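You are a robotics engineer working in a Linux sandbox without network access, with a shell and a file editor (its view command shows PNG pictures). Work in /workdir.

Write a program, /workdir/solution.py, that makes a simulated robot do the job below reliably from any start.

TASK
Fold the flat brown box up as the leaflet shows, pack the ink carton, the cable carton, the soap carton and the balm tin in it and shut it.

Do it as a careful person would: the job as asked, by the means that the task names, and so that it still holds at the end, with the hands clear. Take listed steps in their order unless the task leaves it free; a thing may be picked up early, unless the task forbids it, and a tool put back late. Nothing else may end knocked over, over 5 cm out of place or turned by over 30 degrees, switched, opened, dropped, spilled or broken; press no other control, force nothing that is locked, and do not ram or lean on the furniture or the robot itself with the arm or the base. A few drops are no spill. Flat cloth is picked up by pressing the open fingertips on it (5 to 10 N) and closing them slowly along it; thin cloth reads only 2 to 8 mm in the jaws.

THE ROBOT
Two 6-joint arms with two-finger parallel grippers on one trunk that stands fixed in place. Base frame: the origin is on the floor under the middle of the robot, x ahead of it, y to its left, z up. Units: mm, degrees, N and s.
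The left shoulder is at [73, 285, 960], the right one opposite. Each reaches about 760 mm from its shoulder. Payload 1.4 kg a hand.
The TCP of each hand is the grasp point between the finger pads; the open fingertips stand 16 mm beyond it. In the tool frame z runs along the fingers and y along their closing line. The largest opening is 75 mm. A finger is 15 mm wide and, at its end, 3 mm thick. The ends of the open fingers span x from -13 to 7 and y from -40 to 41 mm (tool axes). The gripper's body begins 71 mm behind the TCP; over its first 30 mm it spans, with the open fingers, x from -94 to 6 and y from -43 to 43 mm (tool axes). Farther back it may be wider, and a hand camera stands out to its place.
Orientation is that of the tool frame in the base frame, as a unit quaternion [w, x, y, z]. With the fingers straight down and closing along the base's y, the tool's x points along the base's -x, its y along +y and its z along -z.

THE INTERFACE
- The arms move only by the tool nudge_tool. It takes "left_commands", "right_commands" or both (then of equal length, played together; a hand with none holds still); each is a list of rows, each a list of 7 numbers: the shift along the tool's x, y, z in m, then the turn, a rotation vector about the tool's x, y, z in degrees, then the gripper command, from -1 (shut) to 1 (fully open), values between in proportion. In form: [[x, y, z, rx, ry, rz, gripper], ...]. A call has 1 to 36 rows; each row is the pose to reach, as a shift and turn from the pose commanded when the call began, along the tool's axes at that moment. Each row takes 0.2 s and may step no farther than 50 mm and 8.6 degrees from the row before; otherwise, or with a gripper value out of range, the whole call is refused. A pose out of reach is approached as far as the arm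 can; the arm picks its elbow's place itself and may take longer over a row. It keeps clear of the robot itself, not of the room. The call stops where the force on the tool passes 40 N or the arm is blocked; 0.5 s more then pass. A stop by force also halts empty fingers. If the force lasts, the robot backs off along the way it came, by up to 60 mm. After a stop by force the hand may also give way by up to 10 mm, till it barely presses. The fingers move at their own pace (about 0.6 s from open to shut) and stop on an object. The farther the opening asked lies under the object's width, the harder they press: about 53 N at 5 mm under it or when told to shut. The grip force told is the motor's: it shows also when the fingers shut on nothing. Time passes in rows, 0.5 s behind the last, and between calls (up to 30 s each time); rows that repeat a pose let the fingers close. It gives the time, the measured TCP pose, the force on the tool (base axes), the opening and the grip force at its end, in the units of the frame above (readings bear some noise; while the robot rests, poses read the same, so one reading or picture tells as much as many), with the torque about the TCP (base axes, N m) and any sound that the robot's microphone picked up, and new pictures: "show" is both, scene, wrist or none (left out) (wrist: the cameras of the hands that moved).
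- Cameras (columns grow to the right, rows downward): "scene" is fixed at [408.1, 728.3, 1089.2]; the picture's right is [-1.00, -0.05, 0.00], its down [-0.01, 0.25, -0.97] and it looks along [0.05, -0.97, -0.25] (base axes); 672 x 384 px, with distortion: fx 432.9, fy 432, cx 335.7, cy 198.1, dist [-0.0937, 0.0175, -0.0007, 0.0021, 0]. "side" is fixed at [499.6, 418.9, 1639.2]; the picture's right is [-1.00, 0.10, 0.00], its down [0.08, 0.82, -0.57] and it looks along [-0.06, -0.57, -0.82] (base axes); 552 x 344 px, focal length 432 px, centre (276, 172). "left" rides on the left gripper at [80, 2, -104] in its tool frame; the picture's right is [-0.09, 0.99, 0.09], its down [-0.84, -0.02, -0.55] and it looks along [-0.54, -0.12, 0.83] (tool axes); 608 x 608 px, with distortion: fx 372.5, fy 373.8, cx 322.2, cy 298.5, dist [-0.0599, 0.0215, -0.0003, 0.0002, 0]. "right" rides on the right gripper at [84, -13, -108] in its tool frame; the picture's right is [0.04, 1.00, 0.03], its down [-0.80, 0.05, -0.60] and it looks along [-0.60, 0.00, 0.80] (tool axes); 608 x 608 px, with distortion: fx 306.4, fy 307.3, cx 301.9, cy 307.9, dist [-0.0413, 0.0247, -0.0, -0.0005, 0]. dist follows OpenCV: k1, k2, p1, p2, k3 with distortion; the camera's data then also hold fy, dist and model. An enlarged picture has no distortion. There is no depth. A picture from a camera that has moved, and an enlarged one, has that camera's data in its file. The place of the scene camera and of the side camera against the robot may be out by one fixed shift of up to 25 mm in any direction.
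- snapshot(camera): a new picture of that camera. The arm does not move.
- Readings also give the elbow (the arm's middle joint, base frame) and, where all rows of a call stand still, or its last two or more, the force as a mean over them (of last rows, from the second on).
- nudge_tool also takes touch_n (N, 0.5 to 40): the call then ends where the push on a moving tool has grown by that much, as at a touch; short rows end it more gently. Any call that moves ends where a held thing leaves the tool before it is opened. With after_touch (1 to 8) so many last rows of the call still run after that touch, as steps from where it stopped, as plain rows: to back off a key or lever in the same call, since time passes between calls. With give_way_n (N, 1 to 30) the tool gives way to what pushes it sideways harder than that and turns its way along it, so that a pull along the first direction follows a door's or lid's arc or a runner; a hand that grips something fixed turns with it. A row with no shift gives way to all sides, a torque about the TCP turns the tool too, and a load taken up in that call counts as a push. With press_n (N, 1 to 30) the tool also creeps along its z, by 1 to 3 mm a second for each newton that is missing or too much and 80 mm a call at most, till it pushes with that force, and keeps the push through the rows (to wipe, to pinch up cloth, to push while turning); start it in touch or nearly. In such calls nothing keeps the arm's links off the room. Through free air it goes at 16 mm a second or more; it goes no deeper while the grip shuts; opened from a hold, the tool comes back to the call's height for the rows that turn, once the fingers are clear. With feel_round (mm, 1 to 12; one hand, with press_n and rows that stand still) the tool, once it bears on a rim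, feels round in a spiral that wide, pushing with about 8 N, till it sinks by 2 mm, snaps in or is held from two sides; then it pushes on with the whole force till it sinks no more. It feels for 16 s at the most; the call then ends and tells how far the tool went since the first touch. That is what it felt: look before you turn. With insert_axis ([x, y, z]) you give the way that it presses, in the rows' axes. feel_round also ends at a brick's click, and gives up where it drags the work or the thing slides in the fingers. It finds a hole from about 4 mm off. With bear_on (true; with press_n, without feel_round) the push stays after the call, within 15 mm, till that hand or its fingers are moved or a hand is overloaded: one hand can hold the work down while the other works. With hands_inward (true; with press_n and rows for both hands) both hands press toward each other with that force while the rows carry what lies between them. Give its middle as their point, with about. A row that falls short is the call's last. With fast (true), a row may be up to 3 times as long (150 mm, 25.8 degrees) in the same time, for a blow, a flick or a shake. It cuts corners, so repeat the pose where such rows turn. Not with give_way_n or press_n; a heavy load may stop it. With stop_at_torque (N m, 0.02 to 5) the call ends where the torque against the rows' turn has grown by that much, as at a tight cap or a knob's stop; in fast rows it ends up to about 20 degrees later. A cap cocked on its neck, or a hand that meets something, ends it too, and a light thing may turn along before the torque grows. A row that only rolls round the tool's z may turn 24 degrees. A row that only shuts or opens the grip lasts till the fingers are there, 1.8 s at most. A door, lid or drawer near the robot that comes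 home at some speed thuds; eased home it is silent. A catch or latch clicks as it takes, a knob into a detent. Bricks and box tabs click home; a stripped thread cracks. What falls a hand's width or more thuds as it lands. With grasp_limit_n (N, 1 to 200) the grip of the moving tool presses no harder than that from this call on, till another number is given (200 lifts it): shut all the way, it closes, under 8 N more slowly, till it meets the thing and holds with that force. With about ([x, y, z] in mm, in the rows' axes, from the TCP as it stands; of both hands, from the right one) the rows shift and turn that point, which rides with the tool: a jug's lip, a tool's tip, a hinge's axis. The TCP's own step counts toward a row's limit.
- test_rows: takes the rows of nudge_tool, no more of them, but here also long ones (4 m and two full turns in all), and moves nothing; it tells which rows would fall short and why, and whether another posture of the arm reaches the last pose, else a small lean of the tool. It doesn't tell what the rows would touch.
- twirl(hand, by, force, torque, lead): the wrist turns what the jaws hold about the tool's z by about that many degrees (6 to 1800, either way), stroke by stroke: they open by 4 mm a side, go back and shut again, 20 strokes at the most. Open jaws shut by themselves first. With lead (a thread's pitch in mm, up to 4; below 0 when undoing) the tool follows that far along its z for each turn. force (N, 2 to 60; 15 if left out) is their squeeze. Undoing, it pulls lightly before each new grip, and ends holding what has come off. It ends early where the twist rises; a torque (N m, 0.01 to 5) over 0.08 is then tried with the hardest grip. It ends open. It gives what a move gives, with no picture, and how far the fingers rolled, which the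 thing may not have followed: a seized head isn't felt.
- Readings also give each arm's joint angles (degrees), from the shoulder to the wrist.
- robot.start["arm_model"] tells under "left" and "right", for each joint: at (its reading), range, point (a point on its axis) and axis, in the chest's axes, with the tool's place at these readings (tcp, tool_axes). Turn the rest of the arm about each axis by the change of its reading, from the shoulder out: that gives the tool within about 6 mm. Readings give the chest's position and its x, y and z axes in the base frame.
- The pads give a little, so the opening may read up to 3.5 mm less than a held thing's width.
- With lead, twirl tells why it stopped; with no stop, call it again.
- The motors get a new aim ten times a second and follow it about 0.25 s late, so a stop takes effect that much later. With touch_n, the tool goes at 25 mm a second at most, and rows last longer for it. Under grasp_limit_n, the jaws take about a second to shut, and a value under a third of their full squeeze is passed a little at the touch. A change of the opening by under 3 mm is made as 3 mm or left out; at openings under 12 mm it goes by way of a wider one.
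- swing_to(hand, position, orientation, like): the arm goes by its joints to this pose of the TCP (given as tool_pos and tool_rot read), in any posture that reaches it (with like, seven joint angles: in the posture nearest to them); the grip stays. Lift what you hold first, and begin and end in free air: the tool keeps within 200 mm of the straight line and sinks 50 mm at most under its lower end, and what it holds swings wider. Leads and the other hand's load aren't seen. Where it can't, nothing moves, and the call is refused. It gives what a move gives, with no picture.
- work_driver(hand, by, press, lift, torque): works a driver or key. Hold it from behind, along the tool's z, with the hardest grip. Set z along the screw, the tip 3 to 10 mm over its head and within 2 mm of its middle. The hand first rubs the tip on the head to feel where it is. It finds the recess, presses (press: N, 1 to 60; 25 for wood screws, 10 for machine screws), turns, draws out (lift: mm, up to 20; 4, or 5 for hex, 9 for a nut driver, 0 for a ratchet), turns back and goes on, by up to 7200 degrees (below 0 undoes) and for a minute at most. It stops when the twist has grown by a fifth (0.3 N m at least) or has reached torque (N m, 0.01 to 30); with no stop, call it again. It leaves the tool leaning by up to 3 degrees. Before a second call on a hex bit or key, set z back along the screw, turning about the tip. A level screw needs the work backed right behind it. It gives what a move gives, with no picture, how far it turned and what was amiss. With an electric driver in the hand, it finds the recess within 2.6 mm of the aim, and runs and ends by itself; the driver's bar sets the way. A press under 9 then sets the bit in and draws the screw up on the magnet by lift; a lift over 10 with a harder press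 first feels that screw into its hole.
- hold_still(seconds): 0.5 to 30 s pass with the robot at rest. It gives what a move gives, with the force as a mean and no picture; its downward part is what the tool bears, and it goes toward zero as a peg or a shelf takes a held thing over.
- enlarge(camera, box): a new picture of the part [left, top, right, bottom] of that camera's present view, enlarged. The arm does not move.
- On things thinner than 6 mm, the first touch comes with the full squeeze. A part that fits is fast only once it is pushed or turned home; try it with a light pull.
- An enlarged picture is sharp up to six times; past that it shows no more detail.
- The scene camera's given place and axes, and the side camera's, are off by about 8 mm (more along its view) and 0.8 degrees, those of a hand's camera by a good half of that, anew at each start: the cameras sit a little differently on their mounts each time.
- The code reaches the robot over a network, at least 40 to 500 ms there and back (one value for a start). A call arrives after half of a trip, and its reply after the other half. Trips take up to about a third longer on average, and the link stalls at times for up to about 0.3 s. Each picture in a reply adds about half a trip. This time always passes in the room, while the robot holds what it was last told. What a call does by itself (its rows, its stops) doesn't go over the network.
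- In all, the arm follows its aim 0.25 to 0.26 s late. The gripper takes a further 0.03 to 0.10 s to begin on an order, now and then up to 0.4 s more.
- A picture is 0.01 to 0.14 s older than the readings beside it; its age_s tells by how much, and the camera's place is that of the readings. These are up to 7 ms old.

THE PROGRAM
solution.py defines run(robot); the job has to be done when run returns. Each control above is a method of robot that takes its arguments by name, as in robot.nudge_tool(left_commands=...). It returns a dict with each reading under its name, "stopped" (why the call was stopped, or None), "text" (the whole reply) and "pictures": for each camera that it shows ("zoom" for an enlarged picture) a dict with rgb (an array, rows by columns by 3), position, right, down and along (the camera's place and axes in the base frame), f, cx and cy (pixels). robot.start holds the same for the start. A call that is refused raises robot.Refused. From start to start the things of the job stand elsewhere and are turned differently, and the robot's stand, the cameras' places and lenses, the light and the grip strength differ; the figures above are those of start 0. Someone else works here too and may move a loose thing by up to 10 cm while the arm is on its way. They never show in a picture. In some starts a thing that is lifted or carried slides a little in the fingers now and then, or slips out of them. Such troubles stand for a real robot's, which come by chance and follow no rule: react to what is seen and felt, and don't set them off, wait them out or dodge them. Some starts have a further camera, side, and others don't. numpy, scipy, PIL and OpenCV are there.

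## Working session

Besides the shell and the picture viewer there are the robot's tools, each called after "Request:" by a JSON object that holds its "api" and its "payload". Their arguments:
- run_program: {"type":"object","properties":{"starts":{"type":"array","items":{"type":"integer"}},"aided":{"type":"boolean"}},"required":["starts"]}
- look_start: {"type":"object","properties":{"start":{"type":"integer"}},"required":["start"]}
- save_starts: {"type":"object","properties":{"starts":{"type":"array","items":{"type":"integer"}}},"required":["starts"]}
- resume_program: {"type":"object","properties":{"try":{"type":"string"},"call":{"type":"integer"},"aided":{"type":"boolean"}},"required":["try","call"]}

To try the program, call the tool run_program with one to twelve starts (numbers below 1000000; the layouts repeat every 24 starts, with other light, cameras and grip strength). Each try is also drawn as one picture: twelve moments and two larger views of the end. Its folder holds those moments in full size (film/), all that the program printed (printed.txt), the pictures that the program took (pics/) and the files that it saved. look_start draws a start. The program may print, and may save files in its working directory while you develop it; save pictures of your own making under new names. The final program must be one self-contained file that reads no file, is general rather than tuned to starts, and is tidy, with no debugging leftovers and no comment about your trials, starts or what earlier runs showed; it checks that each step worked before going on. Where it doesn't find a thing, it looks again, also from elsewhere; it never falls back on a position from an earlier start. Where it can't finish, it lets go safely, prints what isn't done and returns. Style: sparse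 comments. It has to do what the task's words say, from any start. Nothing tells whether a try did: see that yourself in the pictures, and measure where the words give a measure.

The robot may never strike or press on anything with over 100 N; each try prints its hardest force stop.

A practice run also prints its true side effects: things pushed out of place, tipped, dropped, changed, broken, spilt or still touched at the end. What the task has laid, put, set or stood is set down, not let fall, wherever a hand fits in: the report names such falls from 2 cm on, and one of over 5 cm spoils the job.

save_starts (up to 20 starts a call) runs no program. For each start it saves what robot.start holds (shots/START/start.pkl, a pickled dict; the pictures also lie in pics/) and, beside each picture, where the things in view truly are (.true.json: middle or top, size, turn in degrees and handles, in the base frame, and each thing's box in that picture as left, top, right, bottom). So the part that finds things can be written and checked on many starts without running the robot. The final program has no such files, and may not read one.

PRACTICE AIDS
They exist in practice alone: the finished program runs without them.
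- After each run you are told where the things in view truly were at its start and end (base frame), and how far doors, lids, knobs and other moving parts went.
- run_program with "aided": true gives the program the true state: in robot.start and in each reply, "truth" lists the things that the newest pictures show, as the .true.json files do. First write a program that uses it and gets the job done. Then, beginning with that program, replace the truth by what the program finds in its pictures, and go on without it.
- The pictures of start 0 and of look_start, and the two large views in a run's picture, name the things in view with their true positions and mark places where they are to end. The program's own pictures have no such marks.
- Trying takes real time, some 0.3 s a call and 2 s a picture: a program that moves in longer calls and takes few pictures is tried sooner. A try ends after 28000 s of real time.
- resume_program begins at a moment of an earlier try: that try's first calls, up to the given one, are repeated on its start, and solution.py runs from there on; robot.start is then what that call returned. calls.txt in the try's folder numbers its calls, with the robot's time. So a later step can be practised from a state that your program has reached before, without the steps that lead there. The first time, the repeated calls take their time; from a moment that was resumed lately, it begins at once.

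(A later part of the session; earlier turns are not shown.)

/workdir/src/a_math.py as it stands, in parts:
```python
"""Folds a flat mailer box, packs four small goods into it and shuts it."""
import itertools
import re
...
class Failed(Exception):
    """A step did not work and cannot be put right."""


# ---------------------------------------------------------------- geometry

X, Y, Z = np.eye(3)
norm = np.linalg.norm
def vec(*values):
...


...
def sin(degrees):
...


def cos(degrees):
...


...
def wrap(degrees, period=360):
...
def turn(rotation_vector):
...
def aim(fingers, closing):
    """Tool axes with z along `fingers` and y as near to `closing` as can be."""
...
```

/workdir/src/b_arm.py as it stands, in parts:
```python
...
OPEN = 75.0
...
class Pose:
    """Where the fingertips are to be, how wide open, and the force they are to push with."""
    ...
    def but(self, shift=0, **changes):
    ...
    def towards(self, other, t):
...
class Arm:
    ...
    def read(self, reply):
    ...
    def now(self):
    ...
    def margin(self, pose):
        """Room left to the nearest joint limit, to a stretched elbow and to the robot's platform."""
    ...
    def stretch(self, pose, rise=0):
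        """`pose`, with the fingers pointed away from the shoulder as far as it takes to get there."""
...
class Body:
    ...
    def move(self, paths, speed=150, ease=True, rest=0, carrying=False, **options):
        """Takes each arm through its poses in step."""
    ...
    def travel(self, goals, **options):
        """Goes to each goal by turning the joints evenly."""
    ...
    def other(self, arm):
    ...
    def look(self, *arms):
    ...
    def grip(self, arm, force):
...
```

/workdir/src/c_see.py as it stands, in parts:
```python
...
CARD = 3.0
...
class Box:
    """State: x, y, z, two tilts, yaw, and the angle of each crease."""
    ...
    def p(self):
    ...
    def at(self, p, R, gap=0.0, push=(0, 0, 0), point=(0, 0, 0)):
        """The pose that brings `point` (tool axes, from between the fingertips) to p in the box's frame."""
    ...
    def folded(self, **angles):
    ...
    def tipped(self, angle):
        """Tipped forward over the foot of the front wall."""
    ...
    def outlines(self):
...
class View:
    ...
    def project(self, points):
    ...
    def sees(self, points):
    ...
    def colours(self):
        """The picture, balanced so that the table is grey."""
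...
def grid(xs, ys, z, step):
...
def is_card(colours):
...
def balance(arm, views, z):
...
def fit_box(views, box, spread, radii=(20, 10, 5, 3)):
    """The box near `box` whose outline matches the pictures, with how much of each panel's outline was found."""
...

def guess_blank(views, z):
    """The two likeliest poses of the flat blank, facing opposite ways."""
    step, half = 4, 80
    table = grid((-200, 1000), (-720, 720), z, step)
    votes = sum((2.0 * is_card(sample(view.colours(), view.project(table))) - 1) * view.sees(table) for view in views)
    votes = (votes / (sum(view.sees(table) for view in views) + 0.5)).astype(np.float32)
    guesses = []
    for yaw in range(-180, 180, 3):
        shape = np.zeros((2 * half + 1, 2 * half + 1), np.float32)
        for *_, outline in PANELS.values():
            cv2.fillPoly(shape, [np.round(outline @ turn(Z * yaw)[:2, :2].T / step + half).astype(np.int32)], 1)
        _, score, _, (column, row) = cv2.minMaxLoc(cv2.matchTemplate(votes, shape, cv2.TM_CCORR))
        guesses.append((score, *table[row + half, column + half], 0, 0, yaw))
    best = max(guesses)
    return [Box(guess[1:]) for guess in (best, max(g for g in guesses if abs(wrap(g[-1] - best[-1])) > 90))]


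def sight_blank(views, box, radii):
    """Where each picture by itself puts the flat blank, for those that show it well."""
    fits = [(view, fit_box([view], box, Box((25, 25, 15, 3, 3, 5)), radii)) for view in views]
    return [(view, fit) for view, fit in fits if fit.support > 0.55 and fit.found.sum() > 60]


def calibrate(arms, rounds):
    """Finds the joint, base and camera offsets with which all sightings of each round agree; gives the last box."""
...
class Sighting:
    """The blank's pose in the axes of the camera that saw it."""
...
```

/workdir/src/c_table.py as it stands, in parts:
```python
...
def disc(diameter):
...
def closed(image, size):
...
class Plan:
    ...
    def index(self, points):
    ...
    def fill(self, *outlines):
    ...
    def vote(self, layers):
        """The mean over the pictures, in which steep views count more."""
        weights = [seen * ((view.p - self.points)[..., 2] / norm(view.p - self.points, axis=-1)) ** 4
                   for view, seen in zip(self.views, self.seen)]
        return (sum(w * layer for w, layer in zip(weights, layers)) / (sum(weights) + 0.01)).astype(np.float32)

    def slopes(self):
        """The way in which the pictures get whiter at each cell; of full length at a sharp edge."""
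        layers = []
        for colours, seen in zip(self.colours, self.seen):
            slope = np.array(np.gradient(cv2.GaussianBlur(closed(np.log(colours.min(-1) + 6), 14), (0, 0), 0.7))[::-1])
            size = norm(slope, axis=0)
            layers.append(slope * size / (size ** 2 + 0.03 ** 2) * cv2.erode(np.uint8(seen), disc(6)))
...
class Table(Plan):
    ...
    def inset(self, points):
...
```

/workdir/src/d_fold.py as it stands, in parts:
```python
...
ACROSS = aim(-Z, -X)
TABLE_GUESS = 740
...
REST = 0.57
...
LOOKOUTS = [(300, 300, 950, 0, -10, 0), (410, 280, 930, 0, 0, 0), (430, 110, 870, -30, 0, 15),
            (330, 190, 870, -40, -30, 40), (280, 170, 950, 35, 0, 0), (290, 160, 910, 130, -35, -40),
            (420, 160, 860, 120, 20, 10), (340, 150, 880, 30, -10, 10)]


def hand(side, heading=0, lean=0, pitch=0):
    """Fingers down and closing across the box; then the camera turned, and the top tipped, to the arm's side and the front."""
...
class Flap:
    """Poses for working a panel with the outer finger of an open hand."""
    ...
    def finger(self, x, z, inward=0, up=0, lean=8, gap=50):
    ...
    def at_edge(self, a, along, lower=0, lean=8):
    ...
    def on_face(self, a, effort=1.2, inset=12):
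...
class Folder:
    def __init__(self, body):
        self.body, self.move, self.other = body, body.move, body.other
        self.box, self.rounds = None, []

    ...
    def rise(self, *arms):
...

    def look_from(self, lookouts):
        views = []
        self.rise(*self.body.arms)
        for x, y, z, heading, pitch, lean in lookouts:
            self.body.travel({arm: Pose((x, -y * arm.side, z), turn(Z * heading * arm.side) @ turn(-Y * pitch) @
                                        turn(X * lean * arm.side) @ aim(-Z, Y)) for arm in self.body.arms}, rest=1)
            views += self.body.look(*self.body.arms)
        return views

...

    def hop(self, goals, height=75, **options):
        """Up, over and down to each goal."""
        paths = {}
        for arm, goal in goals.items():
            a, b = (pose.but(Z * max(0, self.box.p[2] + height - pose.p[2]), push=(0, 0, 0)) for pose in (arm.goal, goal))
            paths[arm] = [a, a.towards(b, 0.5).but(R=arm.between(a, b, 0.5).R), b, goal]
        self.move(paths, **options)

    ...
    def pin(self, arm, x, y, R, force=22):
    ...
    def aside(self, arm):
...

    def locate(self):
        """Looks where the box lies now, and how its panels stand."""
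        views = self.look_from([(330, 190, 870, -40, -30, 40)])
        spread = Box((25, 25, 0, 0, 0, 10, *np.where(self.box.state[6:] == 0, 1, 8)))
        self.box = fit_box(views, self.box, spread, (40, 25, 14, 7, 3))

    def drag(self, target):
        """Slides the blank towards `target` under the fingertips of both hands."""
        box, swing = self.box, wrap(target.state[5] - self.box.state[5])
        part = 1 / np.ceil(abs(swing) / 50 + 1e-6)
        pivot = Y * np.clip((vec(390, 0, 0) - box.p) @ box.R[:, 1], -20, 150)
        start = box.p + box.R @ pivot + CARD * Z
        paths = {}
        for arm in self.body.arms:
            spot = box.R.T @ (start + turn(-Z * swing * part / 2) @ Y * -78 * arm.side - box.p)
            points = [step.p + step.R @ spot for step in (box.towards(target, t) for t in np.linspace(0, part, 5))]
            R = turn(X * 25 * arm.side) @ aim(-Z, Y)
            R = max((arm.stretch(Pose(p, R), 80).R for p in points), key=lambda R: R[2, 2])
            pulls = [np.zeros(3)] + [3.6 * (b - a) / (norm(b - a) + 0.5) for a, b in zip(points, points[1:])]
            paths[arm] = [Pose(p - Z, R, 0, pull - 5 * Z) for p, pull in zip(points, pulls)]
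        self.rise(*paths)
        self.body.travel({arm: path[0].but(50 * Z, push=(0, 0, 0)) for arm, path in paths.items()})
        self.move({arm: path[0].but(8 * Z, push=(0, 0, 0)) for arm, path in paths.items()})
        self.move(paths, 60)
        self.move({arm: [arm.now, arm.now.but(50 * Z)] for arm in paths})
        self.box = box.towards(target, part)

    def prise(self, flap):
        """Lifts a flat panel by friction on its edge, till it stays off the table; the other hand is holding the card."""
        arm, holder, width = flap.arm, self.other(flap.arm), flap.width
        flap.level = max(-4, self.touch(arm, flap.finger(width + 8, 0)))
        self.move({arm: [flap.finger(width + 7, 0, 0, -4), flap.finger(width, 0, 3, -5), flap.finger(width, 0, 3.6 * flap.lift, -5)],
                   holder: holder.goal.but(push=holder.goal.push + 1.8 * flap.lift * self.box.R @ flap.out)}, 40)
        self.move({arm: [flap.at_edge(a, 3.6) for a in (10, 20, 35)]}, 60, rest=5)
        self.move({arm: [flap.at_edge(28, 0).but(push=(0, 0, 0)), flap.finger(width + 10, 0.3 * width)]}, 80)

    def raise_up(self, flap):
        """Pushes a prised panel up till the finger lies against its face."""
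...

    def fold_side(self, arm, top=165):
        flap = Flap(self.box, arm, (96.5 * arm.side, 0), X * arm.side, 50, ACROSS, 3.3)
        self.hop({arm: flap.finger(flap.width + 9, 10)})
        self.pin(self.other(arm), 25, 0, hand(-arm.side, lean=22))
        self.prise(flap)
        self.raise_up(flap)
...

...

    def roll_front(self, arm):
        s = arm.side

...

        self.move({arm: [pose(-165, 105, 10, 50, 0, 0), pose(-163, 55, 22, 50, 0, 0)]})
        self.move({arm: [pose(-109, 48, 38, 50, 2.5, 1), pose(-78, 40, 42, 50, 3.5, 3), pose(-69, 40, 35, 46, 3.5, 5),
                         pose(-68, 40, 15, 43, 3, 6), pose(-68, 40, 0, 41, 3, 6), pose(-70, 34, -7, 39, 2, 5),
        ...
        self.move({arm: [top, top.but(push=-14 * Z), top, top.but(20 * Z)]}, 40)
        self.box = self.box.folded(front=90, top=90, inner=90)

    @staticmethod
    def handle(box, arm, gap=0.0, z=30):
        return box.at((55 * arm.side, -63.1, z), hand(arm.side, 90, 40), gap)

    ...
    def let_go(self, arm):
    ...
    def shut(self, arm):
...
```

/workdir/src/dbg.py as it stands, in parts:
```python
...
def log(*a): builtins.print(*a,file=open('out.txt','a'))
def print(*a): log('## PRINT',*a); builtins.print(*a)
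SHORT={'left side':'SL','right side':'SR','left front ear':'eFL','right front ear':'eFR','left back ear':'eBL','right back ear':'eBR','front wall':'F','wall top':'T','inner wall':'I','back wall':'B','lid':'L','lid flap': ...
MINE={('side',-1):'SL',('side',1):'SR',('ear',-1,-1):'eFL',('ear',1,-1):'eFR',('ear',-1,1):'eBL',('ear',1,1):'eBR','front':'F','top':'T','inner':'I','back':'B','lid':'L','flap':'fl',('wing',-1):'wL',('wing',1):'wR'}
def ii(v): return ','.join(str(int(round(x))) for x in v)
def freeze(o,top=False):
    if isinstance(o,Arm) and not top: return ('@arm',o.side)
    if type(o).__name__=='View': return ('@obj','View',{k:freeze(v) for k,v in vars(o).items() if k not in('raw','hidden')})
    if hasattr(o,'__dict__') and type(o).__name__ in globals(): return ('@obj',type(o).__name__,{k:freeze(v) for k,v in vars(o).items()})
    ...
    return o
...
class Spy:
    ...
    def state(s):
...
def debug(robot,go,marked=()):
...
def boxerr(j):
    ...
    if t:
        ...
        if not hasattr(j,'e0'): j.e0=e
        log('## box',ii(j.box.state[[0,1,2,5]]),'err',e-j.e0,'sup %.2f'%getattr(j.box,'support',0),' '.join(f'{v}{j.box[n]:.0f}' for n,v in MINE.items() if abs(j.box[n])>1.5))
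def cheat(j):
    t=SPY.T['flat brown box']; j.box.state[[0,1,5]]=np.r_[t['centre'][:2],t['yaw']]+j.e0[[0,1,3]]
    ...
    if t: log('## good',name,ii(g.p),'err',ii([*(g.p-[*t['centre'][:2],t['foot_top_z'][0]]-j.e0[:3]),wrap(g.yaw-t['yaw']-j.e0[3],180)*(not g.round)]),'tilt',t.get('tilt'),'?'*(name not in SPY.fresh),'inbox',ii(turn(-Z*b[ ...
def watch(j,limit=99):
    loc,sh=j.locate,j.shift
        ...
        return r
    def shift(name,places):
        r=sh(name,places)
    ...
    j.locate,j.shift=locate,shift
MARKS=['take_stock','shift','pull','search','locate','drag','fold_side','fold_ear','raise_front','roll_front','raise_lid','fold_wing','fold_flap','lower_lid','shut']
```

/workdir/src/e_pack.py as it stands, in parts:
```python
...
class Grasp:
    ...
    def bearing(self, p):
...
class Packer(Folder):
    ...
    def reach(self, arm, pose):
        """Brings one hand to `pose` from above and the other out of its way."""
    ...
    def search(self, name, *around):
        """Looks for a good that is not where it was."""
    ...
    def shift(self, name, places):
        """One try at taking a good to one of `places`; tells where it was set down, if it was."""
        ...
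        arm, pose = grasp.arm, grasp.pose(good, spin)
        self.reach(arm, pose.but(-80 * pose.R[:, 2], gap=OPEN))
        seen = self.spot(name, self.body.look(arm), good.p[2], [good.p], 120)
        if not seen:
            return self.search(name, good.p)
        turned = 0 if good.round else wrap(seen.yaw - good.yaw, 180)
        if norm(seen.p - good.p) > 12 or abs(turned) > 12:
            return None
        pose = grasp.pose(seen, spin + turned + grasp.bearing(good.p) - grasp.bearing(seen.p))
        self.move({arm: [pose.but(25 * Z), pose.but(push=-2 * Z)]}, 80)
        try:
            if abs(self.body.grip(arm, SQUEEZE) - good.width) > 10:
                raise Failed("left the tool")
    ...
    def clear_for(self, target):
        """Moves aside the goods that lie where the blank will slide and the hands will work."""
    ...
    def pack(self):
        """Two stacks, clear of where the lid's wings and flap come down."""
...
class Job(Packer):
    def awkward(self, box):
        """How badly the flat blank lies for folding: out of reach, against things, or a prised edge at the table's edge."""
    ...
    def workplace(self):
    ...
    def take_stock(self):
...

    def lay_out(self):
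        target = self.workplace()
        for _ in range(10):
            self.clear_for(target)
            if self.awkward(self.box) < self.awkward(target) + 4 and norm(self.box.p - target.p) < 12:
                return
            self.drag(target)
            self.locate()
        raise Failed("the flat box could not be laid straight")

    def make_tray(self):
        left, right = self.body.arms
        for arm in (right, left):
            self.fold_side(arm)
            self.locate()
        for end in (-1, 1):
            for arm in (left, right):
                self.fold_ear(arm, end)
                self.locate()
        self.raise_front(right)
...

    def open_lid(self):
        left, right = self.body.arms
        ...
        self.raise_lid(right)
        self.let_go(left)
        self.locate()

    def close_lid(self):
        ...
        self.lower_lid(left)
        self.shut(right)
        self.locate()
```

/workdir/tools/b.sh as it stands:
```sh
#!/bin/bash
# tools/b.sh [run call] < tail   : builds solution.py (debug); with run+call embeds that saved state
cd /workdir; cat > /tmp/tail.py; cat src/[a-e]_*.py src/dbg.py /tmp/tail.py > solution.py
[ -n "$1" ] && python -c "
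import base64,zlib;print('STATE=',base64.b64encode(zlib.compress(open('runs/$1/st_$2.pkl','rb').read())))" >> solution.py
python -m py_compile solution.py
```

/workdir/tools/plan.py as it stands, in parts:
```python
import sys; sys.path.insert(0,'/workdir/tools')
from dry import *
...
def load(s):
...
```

View /tmp/m.png

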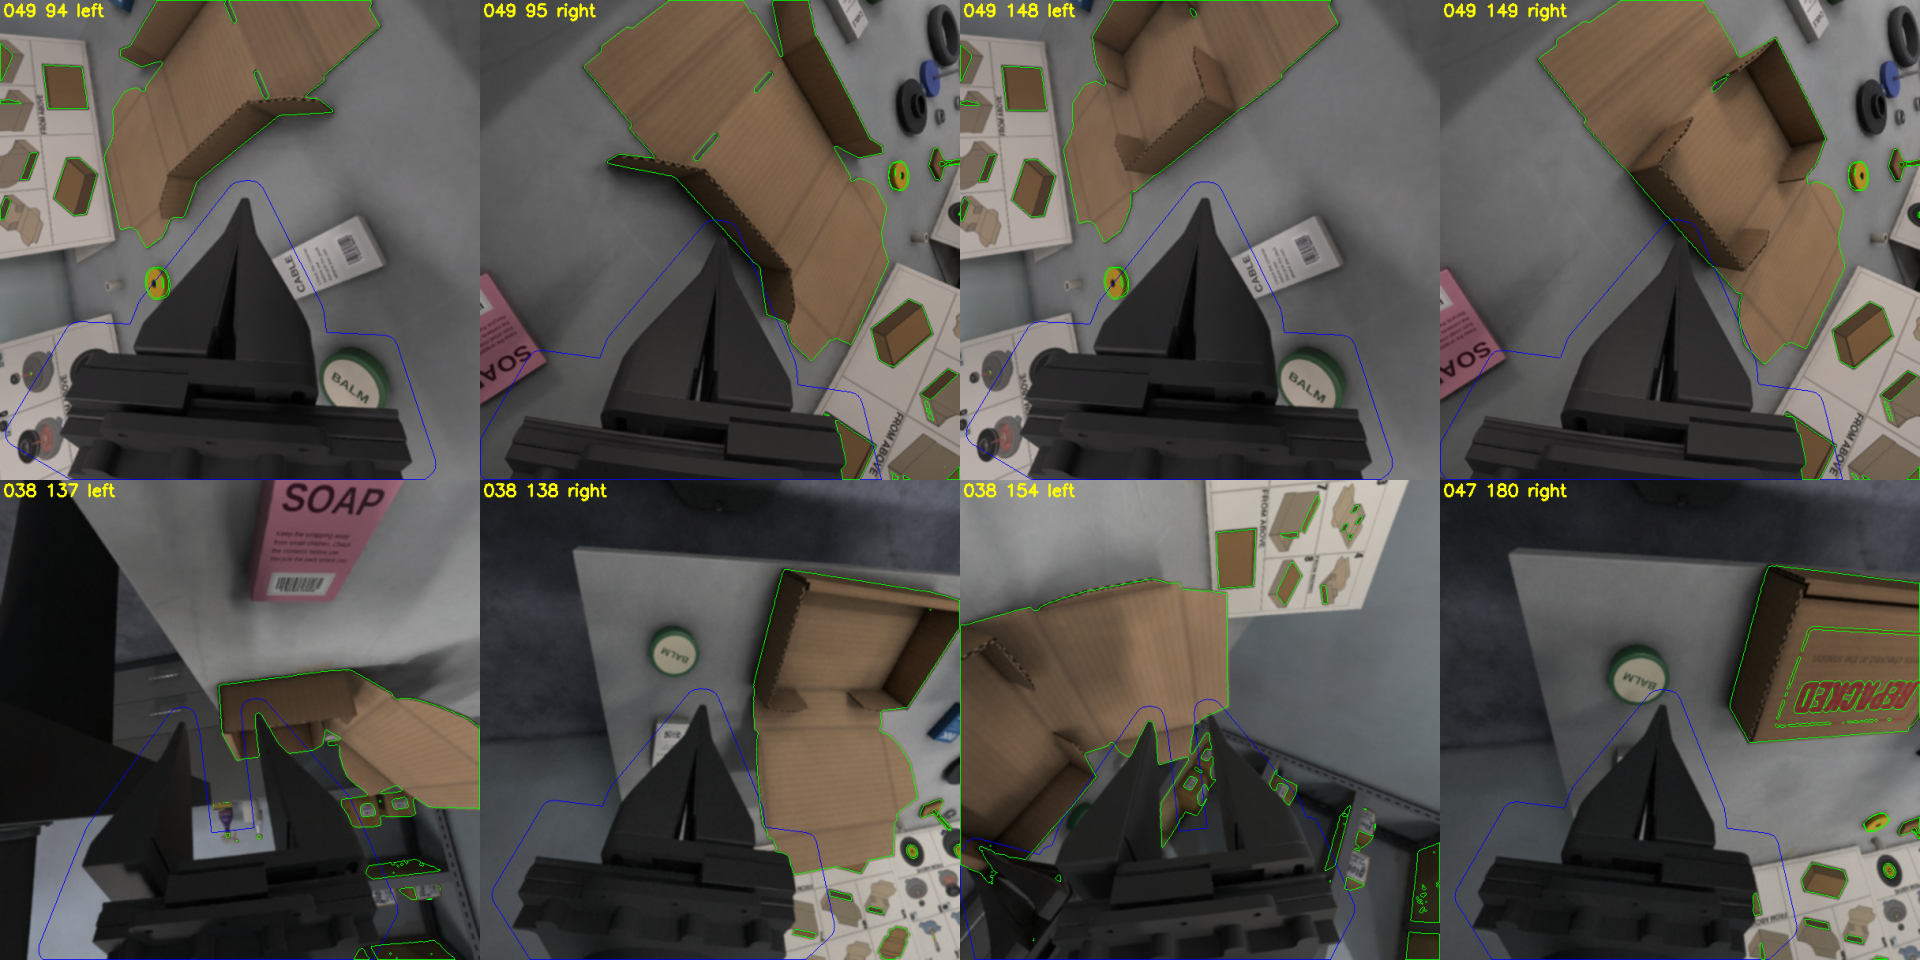

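```bash
cd /workdir && python - <<'E'
def sub(f,pairs):
    s=open(f).read()
    for a,b in pairs:
        if isinstance(a,tuple):
            i=s.index(a[0]); k=s.index(a[1],i) if a[1] else len(s); s=s[:i]+b+s[k:]
        else:
            assert s.count(a)==1,(f,a,s.count(a)); s=s.replace(a,b)
    open(f,'w').write(s)
import inspect; open('tools/ed.py','w').write('''def sub(f,*pairs):
    f='/workdir/src/'+f+'.py'; s=open(f).read()
    for a,b in zip(pairs[::2],pairs[1::2]):
        if isinstance(a,tuple):
            i=s.index(a[0]); k=s.index(a[1],i) if a[1] else len(s); s=s[:i]+b+s[k:]
        else:
            assert s.count(a)==1,(f,a,s.count(a)); s=s.replace(a,b)
    open(f,'w').write(s)
''')
E
cat > /tmp/e.py <<'E'
import sys; sys.path.insert(0,'/workdir/tools'); from ed import sub
sub('a_math','''cannot be put right."""
''','''cannot be put right."""


class Missed(Failed):
    """A step did not work, and can be tried again."""
''')
sub('c_see',('def guess_blank','def sight_blank'),'''def guess_box(views, box, yaws):
    """For each yaw, the place where the box covers most that is brown; the best first."""
    step, half, z = 4, 90, box.p[2]
    table = grid((-240, 1040), (-760, 760), z, step)
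    seen = [view.sees(table) for view in views]
    votes = [sample(view.votes, view.project(table)) * mask / (sum(seen) + 0.5) for view, mask in zip(views, seen)]
    layers = list(zip(views, votes)) if box.state[6:].any() else [(views[0], sum(votes))]
    guesses = []
    for yaw in yaws:
        guess, scores = Box((*box.p, 0, 0, yaw, *box.state[6:])), 0
        for view, layer in layers:
            shape = np.zeros((2 * half + 1, 2 * half + 1), np.float32)
            for outline in guess.outlines():
                shadow = view.p + (outline - view.p) * (view.p[2] - z) / np.maximum(view.p[2] - outline[:, 2:], 20)
                cv2.fillPoly(shape, [np.round((shadow - box.p)[:, :2] / step + half).astype(np.int32)], 1)
            scores = scores + cv2.matchTemplate(np.float32(layer), shape, cv2.TM_CCORR)
        _, score, _, (column, row) = cv2.minMaxLoc(scores)
        guess.state[:3] = table[row + half, column + half]
        guesses.append((score, guess))
    return [guess for _, guess in sorted(guesses, key=lambda option: -option[0])]


def overlap(views, box):
    """The brown pixels that the box would cover, less the others."""
    total = 0
    for view in views:
        covered = np.zeros_like(view.hidden)
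        for outline in box.outlines():
            cv2.fillPoly(covered, [view.project(outline).astype(np.int32)], 1)
        total += view.votes[covered > 0].sum()
    return total


def scan_crease(views, box, name):
    """The box with that crease at the angle which explains the pictures best."""
    options = [Box(box.state) for _ in range(34)]
    for option, angle in zip(options, range(-4, 132, 4)):
        option[name] = angle
    return max(options, key=lambda option: overlap(views, option) - 4 * abs(option[name] - box[name]))


''','''astype(np.float32)


def sample''','''astype(np.float32)

    @functools.cached_property
    def votes(self):
        return (2.0 * is_card(self.colours()) - 1) * (1 - self.hidden)


def sample''')
sub('a_math','import itertools','import functools\nimport itertools')
sub('dbg',"not in('raw','hidden')","not in('raw','hidden','votes')",
('def watch(','    def shift(name'),'''def watch(j):
    loc,sh,sv,rt=j.locate,j.shift,j.survey,j.retreat
    def survey():
        r=sv(); vars(j).pop('e0',0); boxerr(j); return r
    def retreat(*a,**k): log('## MISS',SPY.n,repr(sys.exc_info()[1])); return rt(*a,**k)
    j.survey,j.retreat=survey,retreat
    def locate(*a,**k):
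        r=loc(*a,**k)
        if 'flat brown box' not in SPY.T: log('## box',SPY.n,ii(j.box.state[[0,1,2,5]]),'sup %.2f'%getattr(j.box,'support',0),' '.join(f'{v}{j.box[n]:.0f}' for n,v in MINE.items() if abs(j.box[n])>2.5))
        boxerr(j); return r
''',
"""' '.join(f'{v}{j.box[n]:.0f}' for n,v in MINE.items() if abs(j.box[n])>1.5))
def cheat(""","""' '.join(f'{v}{j.box[n]:.0f}/{SPY.T[k]["now"]:.0f}' for n,v in MINE.items() for k in SPY.fresh if SHORT.get(k)==v and abs(j.box[n]-SPY.T[k]['now'])>5))
def cheat(""",
"'locate','drag',","'locate','lay_out','tip_forward',")
sub('d_fold',
('    def look_from(','    def hop('),'''    def look_from(self, lookouts, shift=0):
        views = []
        self.rise(*self.body.arms)
        for x, y, z, heading, pitch, lean in lookouts:
            self.body.travel({arm: Pose(vec(x, -y * arm.side, z) + shift, turn(Z * heading * arm.side) @ turn(-Y * pitch) @
                                        turn(X * lean * arm.side) @ aim(-Z, Y)) for arm in self.body.arms}, rest=1)
            views += self.body.look(*self.body.arms)
        return views

    def survey(self):
        """Finds the blank and calibrates both arms on it."""
        views, earlier = self.look_from(LOOKOUTS), self.rounds
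        if self.box:
            guesses = [self.box]
        else:
            for arm in self.body.arms:
                balance(arm, [view for view in views if view.arm is arm], TABLE_GUESS)
            best, *others = guess_box(views, Box((0, 0, TABLE_GUESS)), range(-180, 180, 3))
            guesses = best, next(box for box in others if box.R[:, 0] @ best.R[:, 0] < 0)
        fits = max((sight_blank(views, guess, (45, 28, 14, 7, 3)) for guess in guesses),
                   key=lambda fits: sum(fit.found.sum() for _, fit in fits))
        for radii in ((25, 12, 6, 3), (8, 4, 3), None):
            if len(fits) < 3:
                raise Failed("the flat box was not found")
            self.rounds = earlier + [[Sighting(*fit) for fit in fits]]
            self.box = calibrate(self.body.arms, self.rounds)
            for view in views:
                view.locate()
            fits = radii and sight_blank(views, self.box, radii)
        return views

    def locate(self, *creases):
        """Looks where the box lies now and how its panels stand; those of `creases` may be far from what is expected."""
        def fit(box):
            spread = Box((25, 25, 0, 0, 0, 10, *np.where(box.state[6:] == 0, 1, 8)))
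            box = fit_box(views, box, spread, (30, 14, 7, 3))
            for name in creases * 2:
                box, spread[name] = scan_crease(views, box, name), 8
            return fit_box(views, box, spread, (10, 5, 3))

        views = self.look_from([OVERVIEW], np.clip(self.box.p - (400, 0, 0), (-30, -60, 0), (40, 60, 0)))
        box = fit(self.box)
        for more in ([], LOOKOUTS[:2]):
            if box.support < 0.65:
                views += self.look_from(more)
                guess = guess_box(views, self.box, self.box.state[5] + np.arange(-48, 49, 4))[0]
                box = max(box, fit(guess), key=lambda box: box.support)
        if box.support < 0.45:
            raise Failed("the box was not found again")
        box.state[6:] *= abs(box.state[6:]) > 5
        self.box = box
        return views

    def retreat(self):
        """Stops pushing, lets go and lifts both hands."""
        self.move({arm: arm.now for arm in self.body.arms}, 80)
        self.move({arm: arm.goal.but(gap=min(OPEN, arm.gap + 20 * (arm.gap > 1))) for arm in self.body.arms}, rest=1)
        self.move({arm: arm.goal for arm in self.body.arms}, grasp_limit_n=200)
        self.rise(*self.body.arms)

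    def attempt(self, step, *details, tries=4):
        for left in reversed(range(tries)):
            try:
                return step(*details)
            except Missed:
                if not left:
                    raise
                self.retreat()
                self.locate(("side", -1), ("side", 1), "front", "top", "back", "lid")

''',
'''(340, 150, 880, 30, -10, 10)]
''','''(340, 150, 880, 30, -10, 10)]
OVERVIEW = (330, 190, 900, -40, -30, 40)
''',
'self.box, self.rounds = None, []','self.box, self.table, self.rounds = None, None, []',
('''    def locate(self):''','    def prise('),'''    def drag(self, target):
        """Slides the blank towards `target` under the fingertips of both hands, set wide apart so that it turns with them."""
        box, table, swing = self.box, self.table, wrap(target.state[5] - self.box.state[5])
        part = 1 / np.ceil(abs(swing) / 45 + 1e-6)
        steps = [box.towards(target, t) for t in np.linspace(0, part, 5)]
        card = cv2.erode(closed(table.fill(*box.outlines()), 8), disc(26))
        paths = {}
        for arm in self.body.arms:
            R, options = turn(X * 20 * arm.side) @ aim(-Z, Y), []
            wish = box.towards(target, part / 2)
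            wish = wish.R.T @ (vec(420, wish.p[1] - 135 * arm.side, wish.p[2]) - wish.p)
            for spot in grid((-130, 131), (-160, 271), CARD, 10).reshape(-1, 3):
                points = np.array([step.p + step.R @ spot for step in steps])
                if card[table.index(points[0])] and table.inset(points).min() > 10:
                    options.append((norm(spot - wish), points))
            if not options:
                raise Failed("the flat box cannot be slid")
            points = min(options, key=lambda option: option[0])[1]
            R = max((arm.stretch(Pose(p, R), 80).R for p in points), key=lambda R: R[2, 2])
            pulls = [np.zeros(3)] + [3 * (b - a) / (norm(b - a) + 0.5) for a, b in zip(points, points[1:])]
            paths[arm] = [Pose(p - Z, R, 0, pull - 5 * Z) for p, pull in zip(points, pulls)]
        self.rise(*paths)
        self.body.travel({arm: path[0].but(50 * Z, push=(0, 0, 0)) for arm, path in paths.items()})
        self.move({arm: path[0].but(8 * Z, push=(0, 0, 0)) for arm, path in paths.items()})
        self.move(paths, 60)
        self.move({arm: [arm.now, arm.now.but(50 * Z)] for arm in paths})
        self.box = steps[-1]
        self.locate()

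''',
'''60, rest=5)
        self.move({arm: [flap.at_edge(28''','''60, rest=5)
        if norm(arm.now.p - arm.goal.p) > 25:
            raise Missed("the finger slipped off the card's edge")
        self.move({arm: [flap.at_edge(28''',
('    def fold_side(','    def roll_front('),'''    def fold_side(self, arm):
        s = arm.side
        flap = Flap(self.box, arm, (96.5 * s, 0), X * s, 50, ACROSS, 3.3)
        self.hop({arm: flap.finger(flap.width + 9, 10)})
        self.pin(self.other(arm), 25, 0, hand(-s, lean=22))
        if self.box["side", s] < 10:
            self.prise(flap)
        self.raise_up(flap)
        self.move({arm: [flap.on_face(a) for a in np.linspace(85, 165, 4)]}, 60, rest=15)
        self.move({arm: [flap.on_face(110, 0), flap.on_face(80, 0), flap.on_face(60, 0, 0)]}, 80)
        self.box["side", s], self.box["ear", s, -1], self.box["ear", s, 1] = 88, -33, -33
        self.locate(("side", s))
        if self.box["side", s] < 80:
            raise Missed("a side does not stay up")

    def on_ear(self, arm, end, angle, gap=0.0, z=30, box=None):
        s = arm.side
        out = vec(-s * sin(angle), end * cos(angle), 0)
        R = np.c_[-out, np.cross(Z, out), -Z] @ turn(-Y * 8)
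        return (box or self.box).at(vec(96.5 * s, 63.3 * end, z) + 36 * out, R, gap, point=(-10, 0, 0))

    def pinch(self, arm, force, least=1, most=5):
        """Shuts the jaws on card of about the expected thickness."""
        if not least < self.body.grip(arm, force) < most:
            raise Missed("the jaws did not get the card")

    def fold_ear(self, arm, end):
        """One finger sweeps the ear in from where it is splayed; then the jaws turn it well past square."""
        s, pose = arm.side, functools.partial(self.on_ear, arm, end)
        top = max(a for a in range(120, 159, 2) if a == 120 or arm.margin(pose(a)) > 1)
        self.pin(self.other(arm), *((38, -20, hand(-s, 0, 19, 12)) if end > 0 else (25, 0, hand(-s, 10, 20, -12))), 15)
        self.hop({arm: self.box.at((113 * s, 70 * end, 35), pose(35).R, OPEN)})
        if arm.now.p[2] > arm.goal.p[2] + 6:
            raise Missed("a finger came down on the card's edge")
        self.move({arm: [self.box.at((93 * s, 80 * end, 35), pose(35).R, 32), pose(35, 8)]}, 60)
        self.pinch(arm, 25)
        self.move({arm: [pose(a) for a in np.linspace(35, top, 9)]}, rest=15)
        self.move({arm: [pose(a) for a in np.linspace(top, 90, 5)]})
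        self.move({arm: [pose(90, 25), pose(90, 25, 70)]}, 80, grasp_limit_n=200)
        self.box["ear", s, end] = REST * top
        self.hop({arm: self.aside(arm)})
        self.locate()

    def tip_forward(self, arm):
        """Tips the tray forward by a back ear, so that the table folds the front wall up."""
        def pose(tip, down=0):
            return self.on_ear(arm, 1, 88, 0, 25, self.box.tipped(tip)).but(push=-down * Z)

        self.hop({arm: pose(0).but(gap=40), self.other(arm): self.aside(self.other(arm))})
        self.pinch(arm, 50)
        self.move({arm: [pose(tip, 4) for tip in (0, 18, 36, 55)]}, 60, rest=10)
        self.move({arm: [pose(tip) for tip in (36, 18, 0)]}, 60)
        self.move({arm: [pose(0).but(gap=25), pose(0).but(50 * Z, gap=25)]}, 80, grasp_limit_n=200)
        self.box["front"] = 28
        self.locate("front")
        if self.box["front"] < 17:
            raise Missed("the front wall does not stay off the table")

    def raise_front(self, arm):
        s = arm.side
        flap = Flap(self.box, arm, (54 * s, -66.5), -Y, 104.4, hand(s, 90, 20), 2.4)
        _, y, z = self.box.spot("inner", 0, -174)
        self.hop({arm: flap.finger(-y - 58, z - 18, lean=20)}, 130)
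        self.pin(self.other(arm), 45, 33, hand(-s, 70, 22), 26)
        self.move({arm: [flap.finger(-y - 73, z - 18, 3.5, lean=22), flap.at_edge(50, 1.2, 14, 25), flap.on_face(65)]}, 60, ease=False)
        over = [flap.finger(2 - 38 * sin(a), 52 + 38 * cos(a), max(1, 4.5 * cos(a)), -6 * sin(a), 25) for a in (25, 50, 80, 110)]
        self.move({arm: [flap.on_face(90), *over]}, 60, rest=10)
        self.move({arm: [flap.finger(-25, 70, lean=20), flap.finger(15, 85), flap.finger(50, 112)]}, 80)
        self.box = self.box.folded(front=48, top=54, inner=13)
        self.locate("front", "top")
        if self.box["front"] < 35 or self.box["top"] + self.box["inner"] < 45:
            raise Missed("the front wall did not bend over")

''',
'''        self.move({arm: [pose(-165, 105, 10, 50, 0, 0), pose(-163, 55, 22, 50, 0, 0)]})
''','''        self.hop({arm: pose(-163, 55, 22, 50, 0, 0)}, 115)
        self.pin(self.other(arm), 45, 33, hand(-s, 70, 22), 26)
''',
'''        self.box = self.box.folded(front=90, top=90, inner=90)
''','''        self.box = self.box.folded(front=90, top=90, inner=90)
        self.locate("front", "top", "inner")
        if self.box["front"] < 80:
            raise Missed("the front wall's tabs did not click home")
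''')
sub('e_pack',('    def lay_out(','    def open_lid('),'''    def lay_out(self):
        target = self.workplace()
        for count in range(14):
            self.clear_for(target)
            if self.awkward(self.box) < self.awkward(target) + 3 + count and norm(self.box.p - target.p) < 12:
                return self.survey()
            self.drag(target)
        raise Failed("the flat box could not be laid straight")

    def make_tray(self):
        left, right = self.body.arms
        for arm in (right, left):
            self.attempt(self.fold_side, arm)
        for end, arm in itertools.product((-1, 1), (left, right)):
            self.attempt(self.fold_ear, arm, end)
        for step in (self.tip_forward, self.raise_front, self.roll_front):
            self.attempt(step, right)

''',
('''        self.reach(arm, pose.but(-80''','''        try:'''),'''        self.reach(arm, pose.but(-80 * pose.R[:, 2], gap=OPEN))
        for height in (28, 0):
            seen = self.spot(name, self.body.look(arm), good.p[2], [good.p], 120)
            if not seen:
                return self.search(name, good.p)
            turned = 0 if good.round else wrap(seen.yaw - good.yaw, 180)
            if norm(seen.p - good.p) > 15 or abs(turned) > 12:
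                return None
            pose = grasp.pose(seen, spin + turned + grasp.bearing(good.p) - grasp.bearing(seen.p))
            self.move({arm: pose.but(height * Z, gap=OPEN) if height else [pose.but(22 * Z), pose.but(push=-2 * Z)]}, 80)
''','''        self.let_go(left)
        self.locate()
''','''        self.let_go(left)
        self.locate("back", "lid")
''','''        self.shut(right)
        self.locate()''','''        self.shut(right)
        self.locate("lid")''')
E
python /tmp/e.py && cat > tools/full.txt <<'E'
def go(j,b,l,r):
    watch(j); j.take_stock(); j.lay_out(); j.make_tray(); j.open_lid(); j.pack(); j.close_lid()
def run(robot): debug(robot,go,MARKS)
E
cat > /tmp/t.py <<'E'
import sys; sys.path.insert(0,'/workdir/tools')
from plan import *
cx,cy=map(float,sys.argv[1:3])
j,b,l,r=load(2); j.box=Box((cx,cy,735,0,0,-90)); b.robot.quiet=False; b.look=lambda *a:[]
j.locate=lambda *a:j.look_from([OVERVIEW],np.clip(j.box.p - (400, 0, 0), (-30, -60, 0), (40, 60, 0)))
j.pinch=lambda a,f,*k:b.grip(a,f)
j.make_tray(); 
if len(sys.argv)>3: j.open_lid(); j.close_lid()
print(b.robot.t)
E
for c in "392 25" "422 -25"; do python /tmp/t.py $c | grep -E 'gap (1?[0-9]) |:-?[0-4](J|p)|Fail|Err|tip_f|raise_front|fold_ear/hop.*:[eS]' | cut -c1-140; echo; done
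```

```text
Traceback (most recent call last):
  File "/tmp/t.py", line 7, in <module>
    j.make_tray();
    ~~~~~~~~~~~^^
  File "<string>", line 1559, in make_tray
  File "<string>", line 990, in attempt
  File "<string>", line 1100, in fold_ear
  File "<string>", line 1003, in hop
  File "<string>", line 267, in move
rp.Failed: the left hand cannot reach [322. 138. 797.]
Traceback (most recent call last):
  File "/tmp/t.py", line 7, in <module>
    j.make_tray();
    ~~~~~~~~~~~^^
  File "<string>", line 1559, in make_tray
  File "<string>", line 990, in attempt
  File "<string>", line 1100, in fold_ear
  File "<string>", line 1003, in hop
  File "<string>", line 267, in move
rp.Failed: the left hand cannot reach [352.  88. 797.]
```

```bash
cd /workdir && python - <<'E'
import sys; sys.path.insert(0,'/workdir/tools'); from ed import sub
sub('d_fold','self.box.at((113 * s, 70 * end, 35), pose(35).R, OPEN)','pose(35, OPEN).but(self.box.R @ (31 * s, -15 * end, 6))',
'self.box.at((93 * s, 80 * end, 35), pose(35).R, 32)','pose(35, 32).but(self.box.R @ (11 * s, -4 * end, 6))')
E
for c in "392 25" "422 -25"; do python /tmp/t.py $c | grep -E 'gap (1?[0-9]) |:-?[0-4](J|p)|Fail|Err|tip_f|raise_front|fold_ear/hop.*:[eS]' | cut -c1-120; echo; done
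```

```text
29 fold_ear/hop l:8J6  Lf:eFL=8
41 fold_ear/hop r:15J6  Rf:eFR=8
53 fold_ear/hop l:29J3  Lf:eBL=8
56 attempt/fold_ear l:1J6 gap 10 body-body Lf:SL=4
57 attempt/fold_ear l:8J6 gap 10 body-body Lf:SL=6
58 attempt/fold_ear l:27J3 gap 13 fB-body 
64 fold_ear/hop r:25J3  Rf:eBR=8
67 attempt/fold_ear r:3J6 gap 10 body-fB Rf:SR=3
68 attempt/fold_ear r:9J6 gap 11 body-fB Rf:SR=5
69 attempt/fold_ear r:21J3 gap 13 body-fA 
73 tip_forward/hop r:21J3 l:38J4  
75 attempt/tip_forward r:23J3  Rf:eBR=0
76 attempt/tip_forward r:23J3  Rf:eBR=0
77 attempt/tip_forward r:21J3  Rf:eBR=6
80 raise_front/hop r:7plat  
82 raise_front/pin l:36J3  
83 attempt/raise_front r:13plat  Rf:I=1
84 attempt/raise_front r:46plat gap 18 body-fB 
85 attempt/raise_front r:46J3 gap 20 body-fB 
91 attempt/roll_front r:19plat gap 4 body-body Rf:I=0 Rf:F=6 Rf:T=0 Rf:eFR=3
92 attempt/roll_front r:37J3 gap 6 body-body Rf:I=0 Rf:eFR=4
93 attempt/roll_front r:39J3 gap 17 j5-j5 Rf:I=0 Rf:eFR=3 Rb:I=0
95 attempt/roll_front r:31J3 gap 0 fore-j5 Rf:I=0
96 attempt/roll_front r:30J3 gap 0 fore-j5 Rf:I=1
97 look_from/rise l:27J3 r:18J4 gap 0 fore-j5 
98 look_from/travel l:28J3 r:20J4 gap 0 fore-j5 

29 fold_ear/hop l:12J6  Lf:eFL=8
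41 fold_ear/hop r:5J6  Rf:eFR=8
53 fold_ear/hop l:18J3  Lf:eBL=8
56 attempt/fold_ear l:3J6 gap 10 body-body Lf:SL=3
57 attempt/fold_ear l:9J6 gap 11 fA-body Lf:SL=5
58 attempt/fold_ear l:14J3 gap 13 fB-body 
64 fold_ear/hop r:23J3  Rf:eBR=8
67 attempt/fold_ear r:1J6 gap 10 body-fB Rf:SR=5
68 attempt/fold_ear r:8J6 gap 10 body-body Rf:SR=7
69 attempt/fold_ear r:21J3 gap 13 body-fA 
73 tip_forward/hop r:20J3 l:34J3  
75 attempt/tip_forward r:23J3  Rf:eBR=0
76 attempt/tip_forward r:23J3  Rf:eBR=0
77 attempt/tip_forward r:21J3  Rf:eBR=3
80 raise_front/hop r:29plat  
82 raise_front/pin l:26J3  
83 attempt/raise_front r:29plat  Rf:I=1
84 attempt/raise_front r:41plat gap 18 body-fB 
85 attempt/raise_front r:47J3 gap 20 body-fB 
91 attempt/roll_front r:26plat gap 4 body-body Rf:I=0 Rf:F=6 Rf:T=0 Rf:eFR=3
92 attempt/roll_front r:36J3 gap 6 body-body Rf:I=0 Rf:eFR=4
93 attempt/roll_front r:39J3 gap 18 body-body Rf:I=0 Rf:eFR=3 Rb:I=0
95 attempt/roll_front r:34J3 gap 0 fore-j5 Rf:I=0
96 attempt/roll_front r:34J3 gap 0 fore-j5 Rf:I=1
97 look_from/rise l:15J3 r:20J4 gap 0 fore-j5 
98 look_from/travel l:17J3 r:21J4 gap 0 fore-j5 
```

```bash
cd /workdir && python - <<'E'
import sys; sys.path.insert(0,'/workdir/tools'); from ed import sub
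sub('d_fold','''        top = self.box.at((10 * s, -62, 52)''','''        self.hop({self.other(arm): self.aside(self.other(arm))})
        top = self.box.at((10 * s, -62, 52)''')
E
for c in "392 25 1" "422 -25 1"; do python /tmp/t.py $c | awk '$1>93' | grep -E 'gap (1?[0-9]) |:-?[0-4](J|p)|Fail|Err' | cut -c1-120; echo; done; tools/b.sh < tools/full.txt
```

```text
95 roll_front/hop l:33J3 gap 13 body-fB Rf:I=0

95 roll_front/hop l:24J3 gap 13 body-fB Rf:I=0
148 close_lid/lower_lid l:2J4  Lf:SL=5
```

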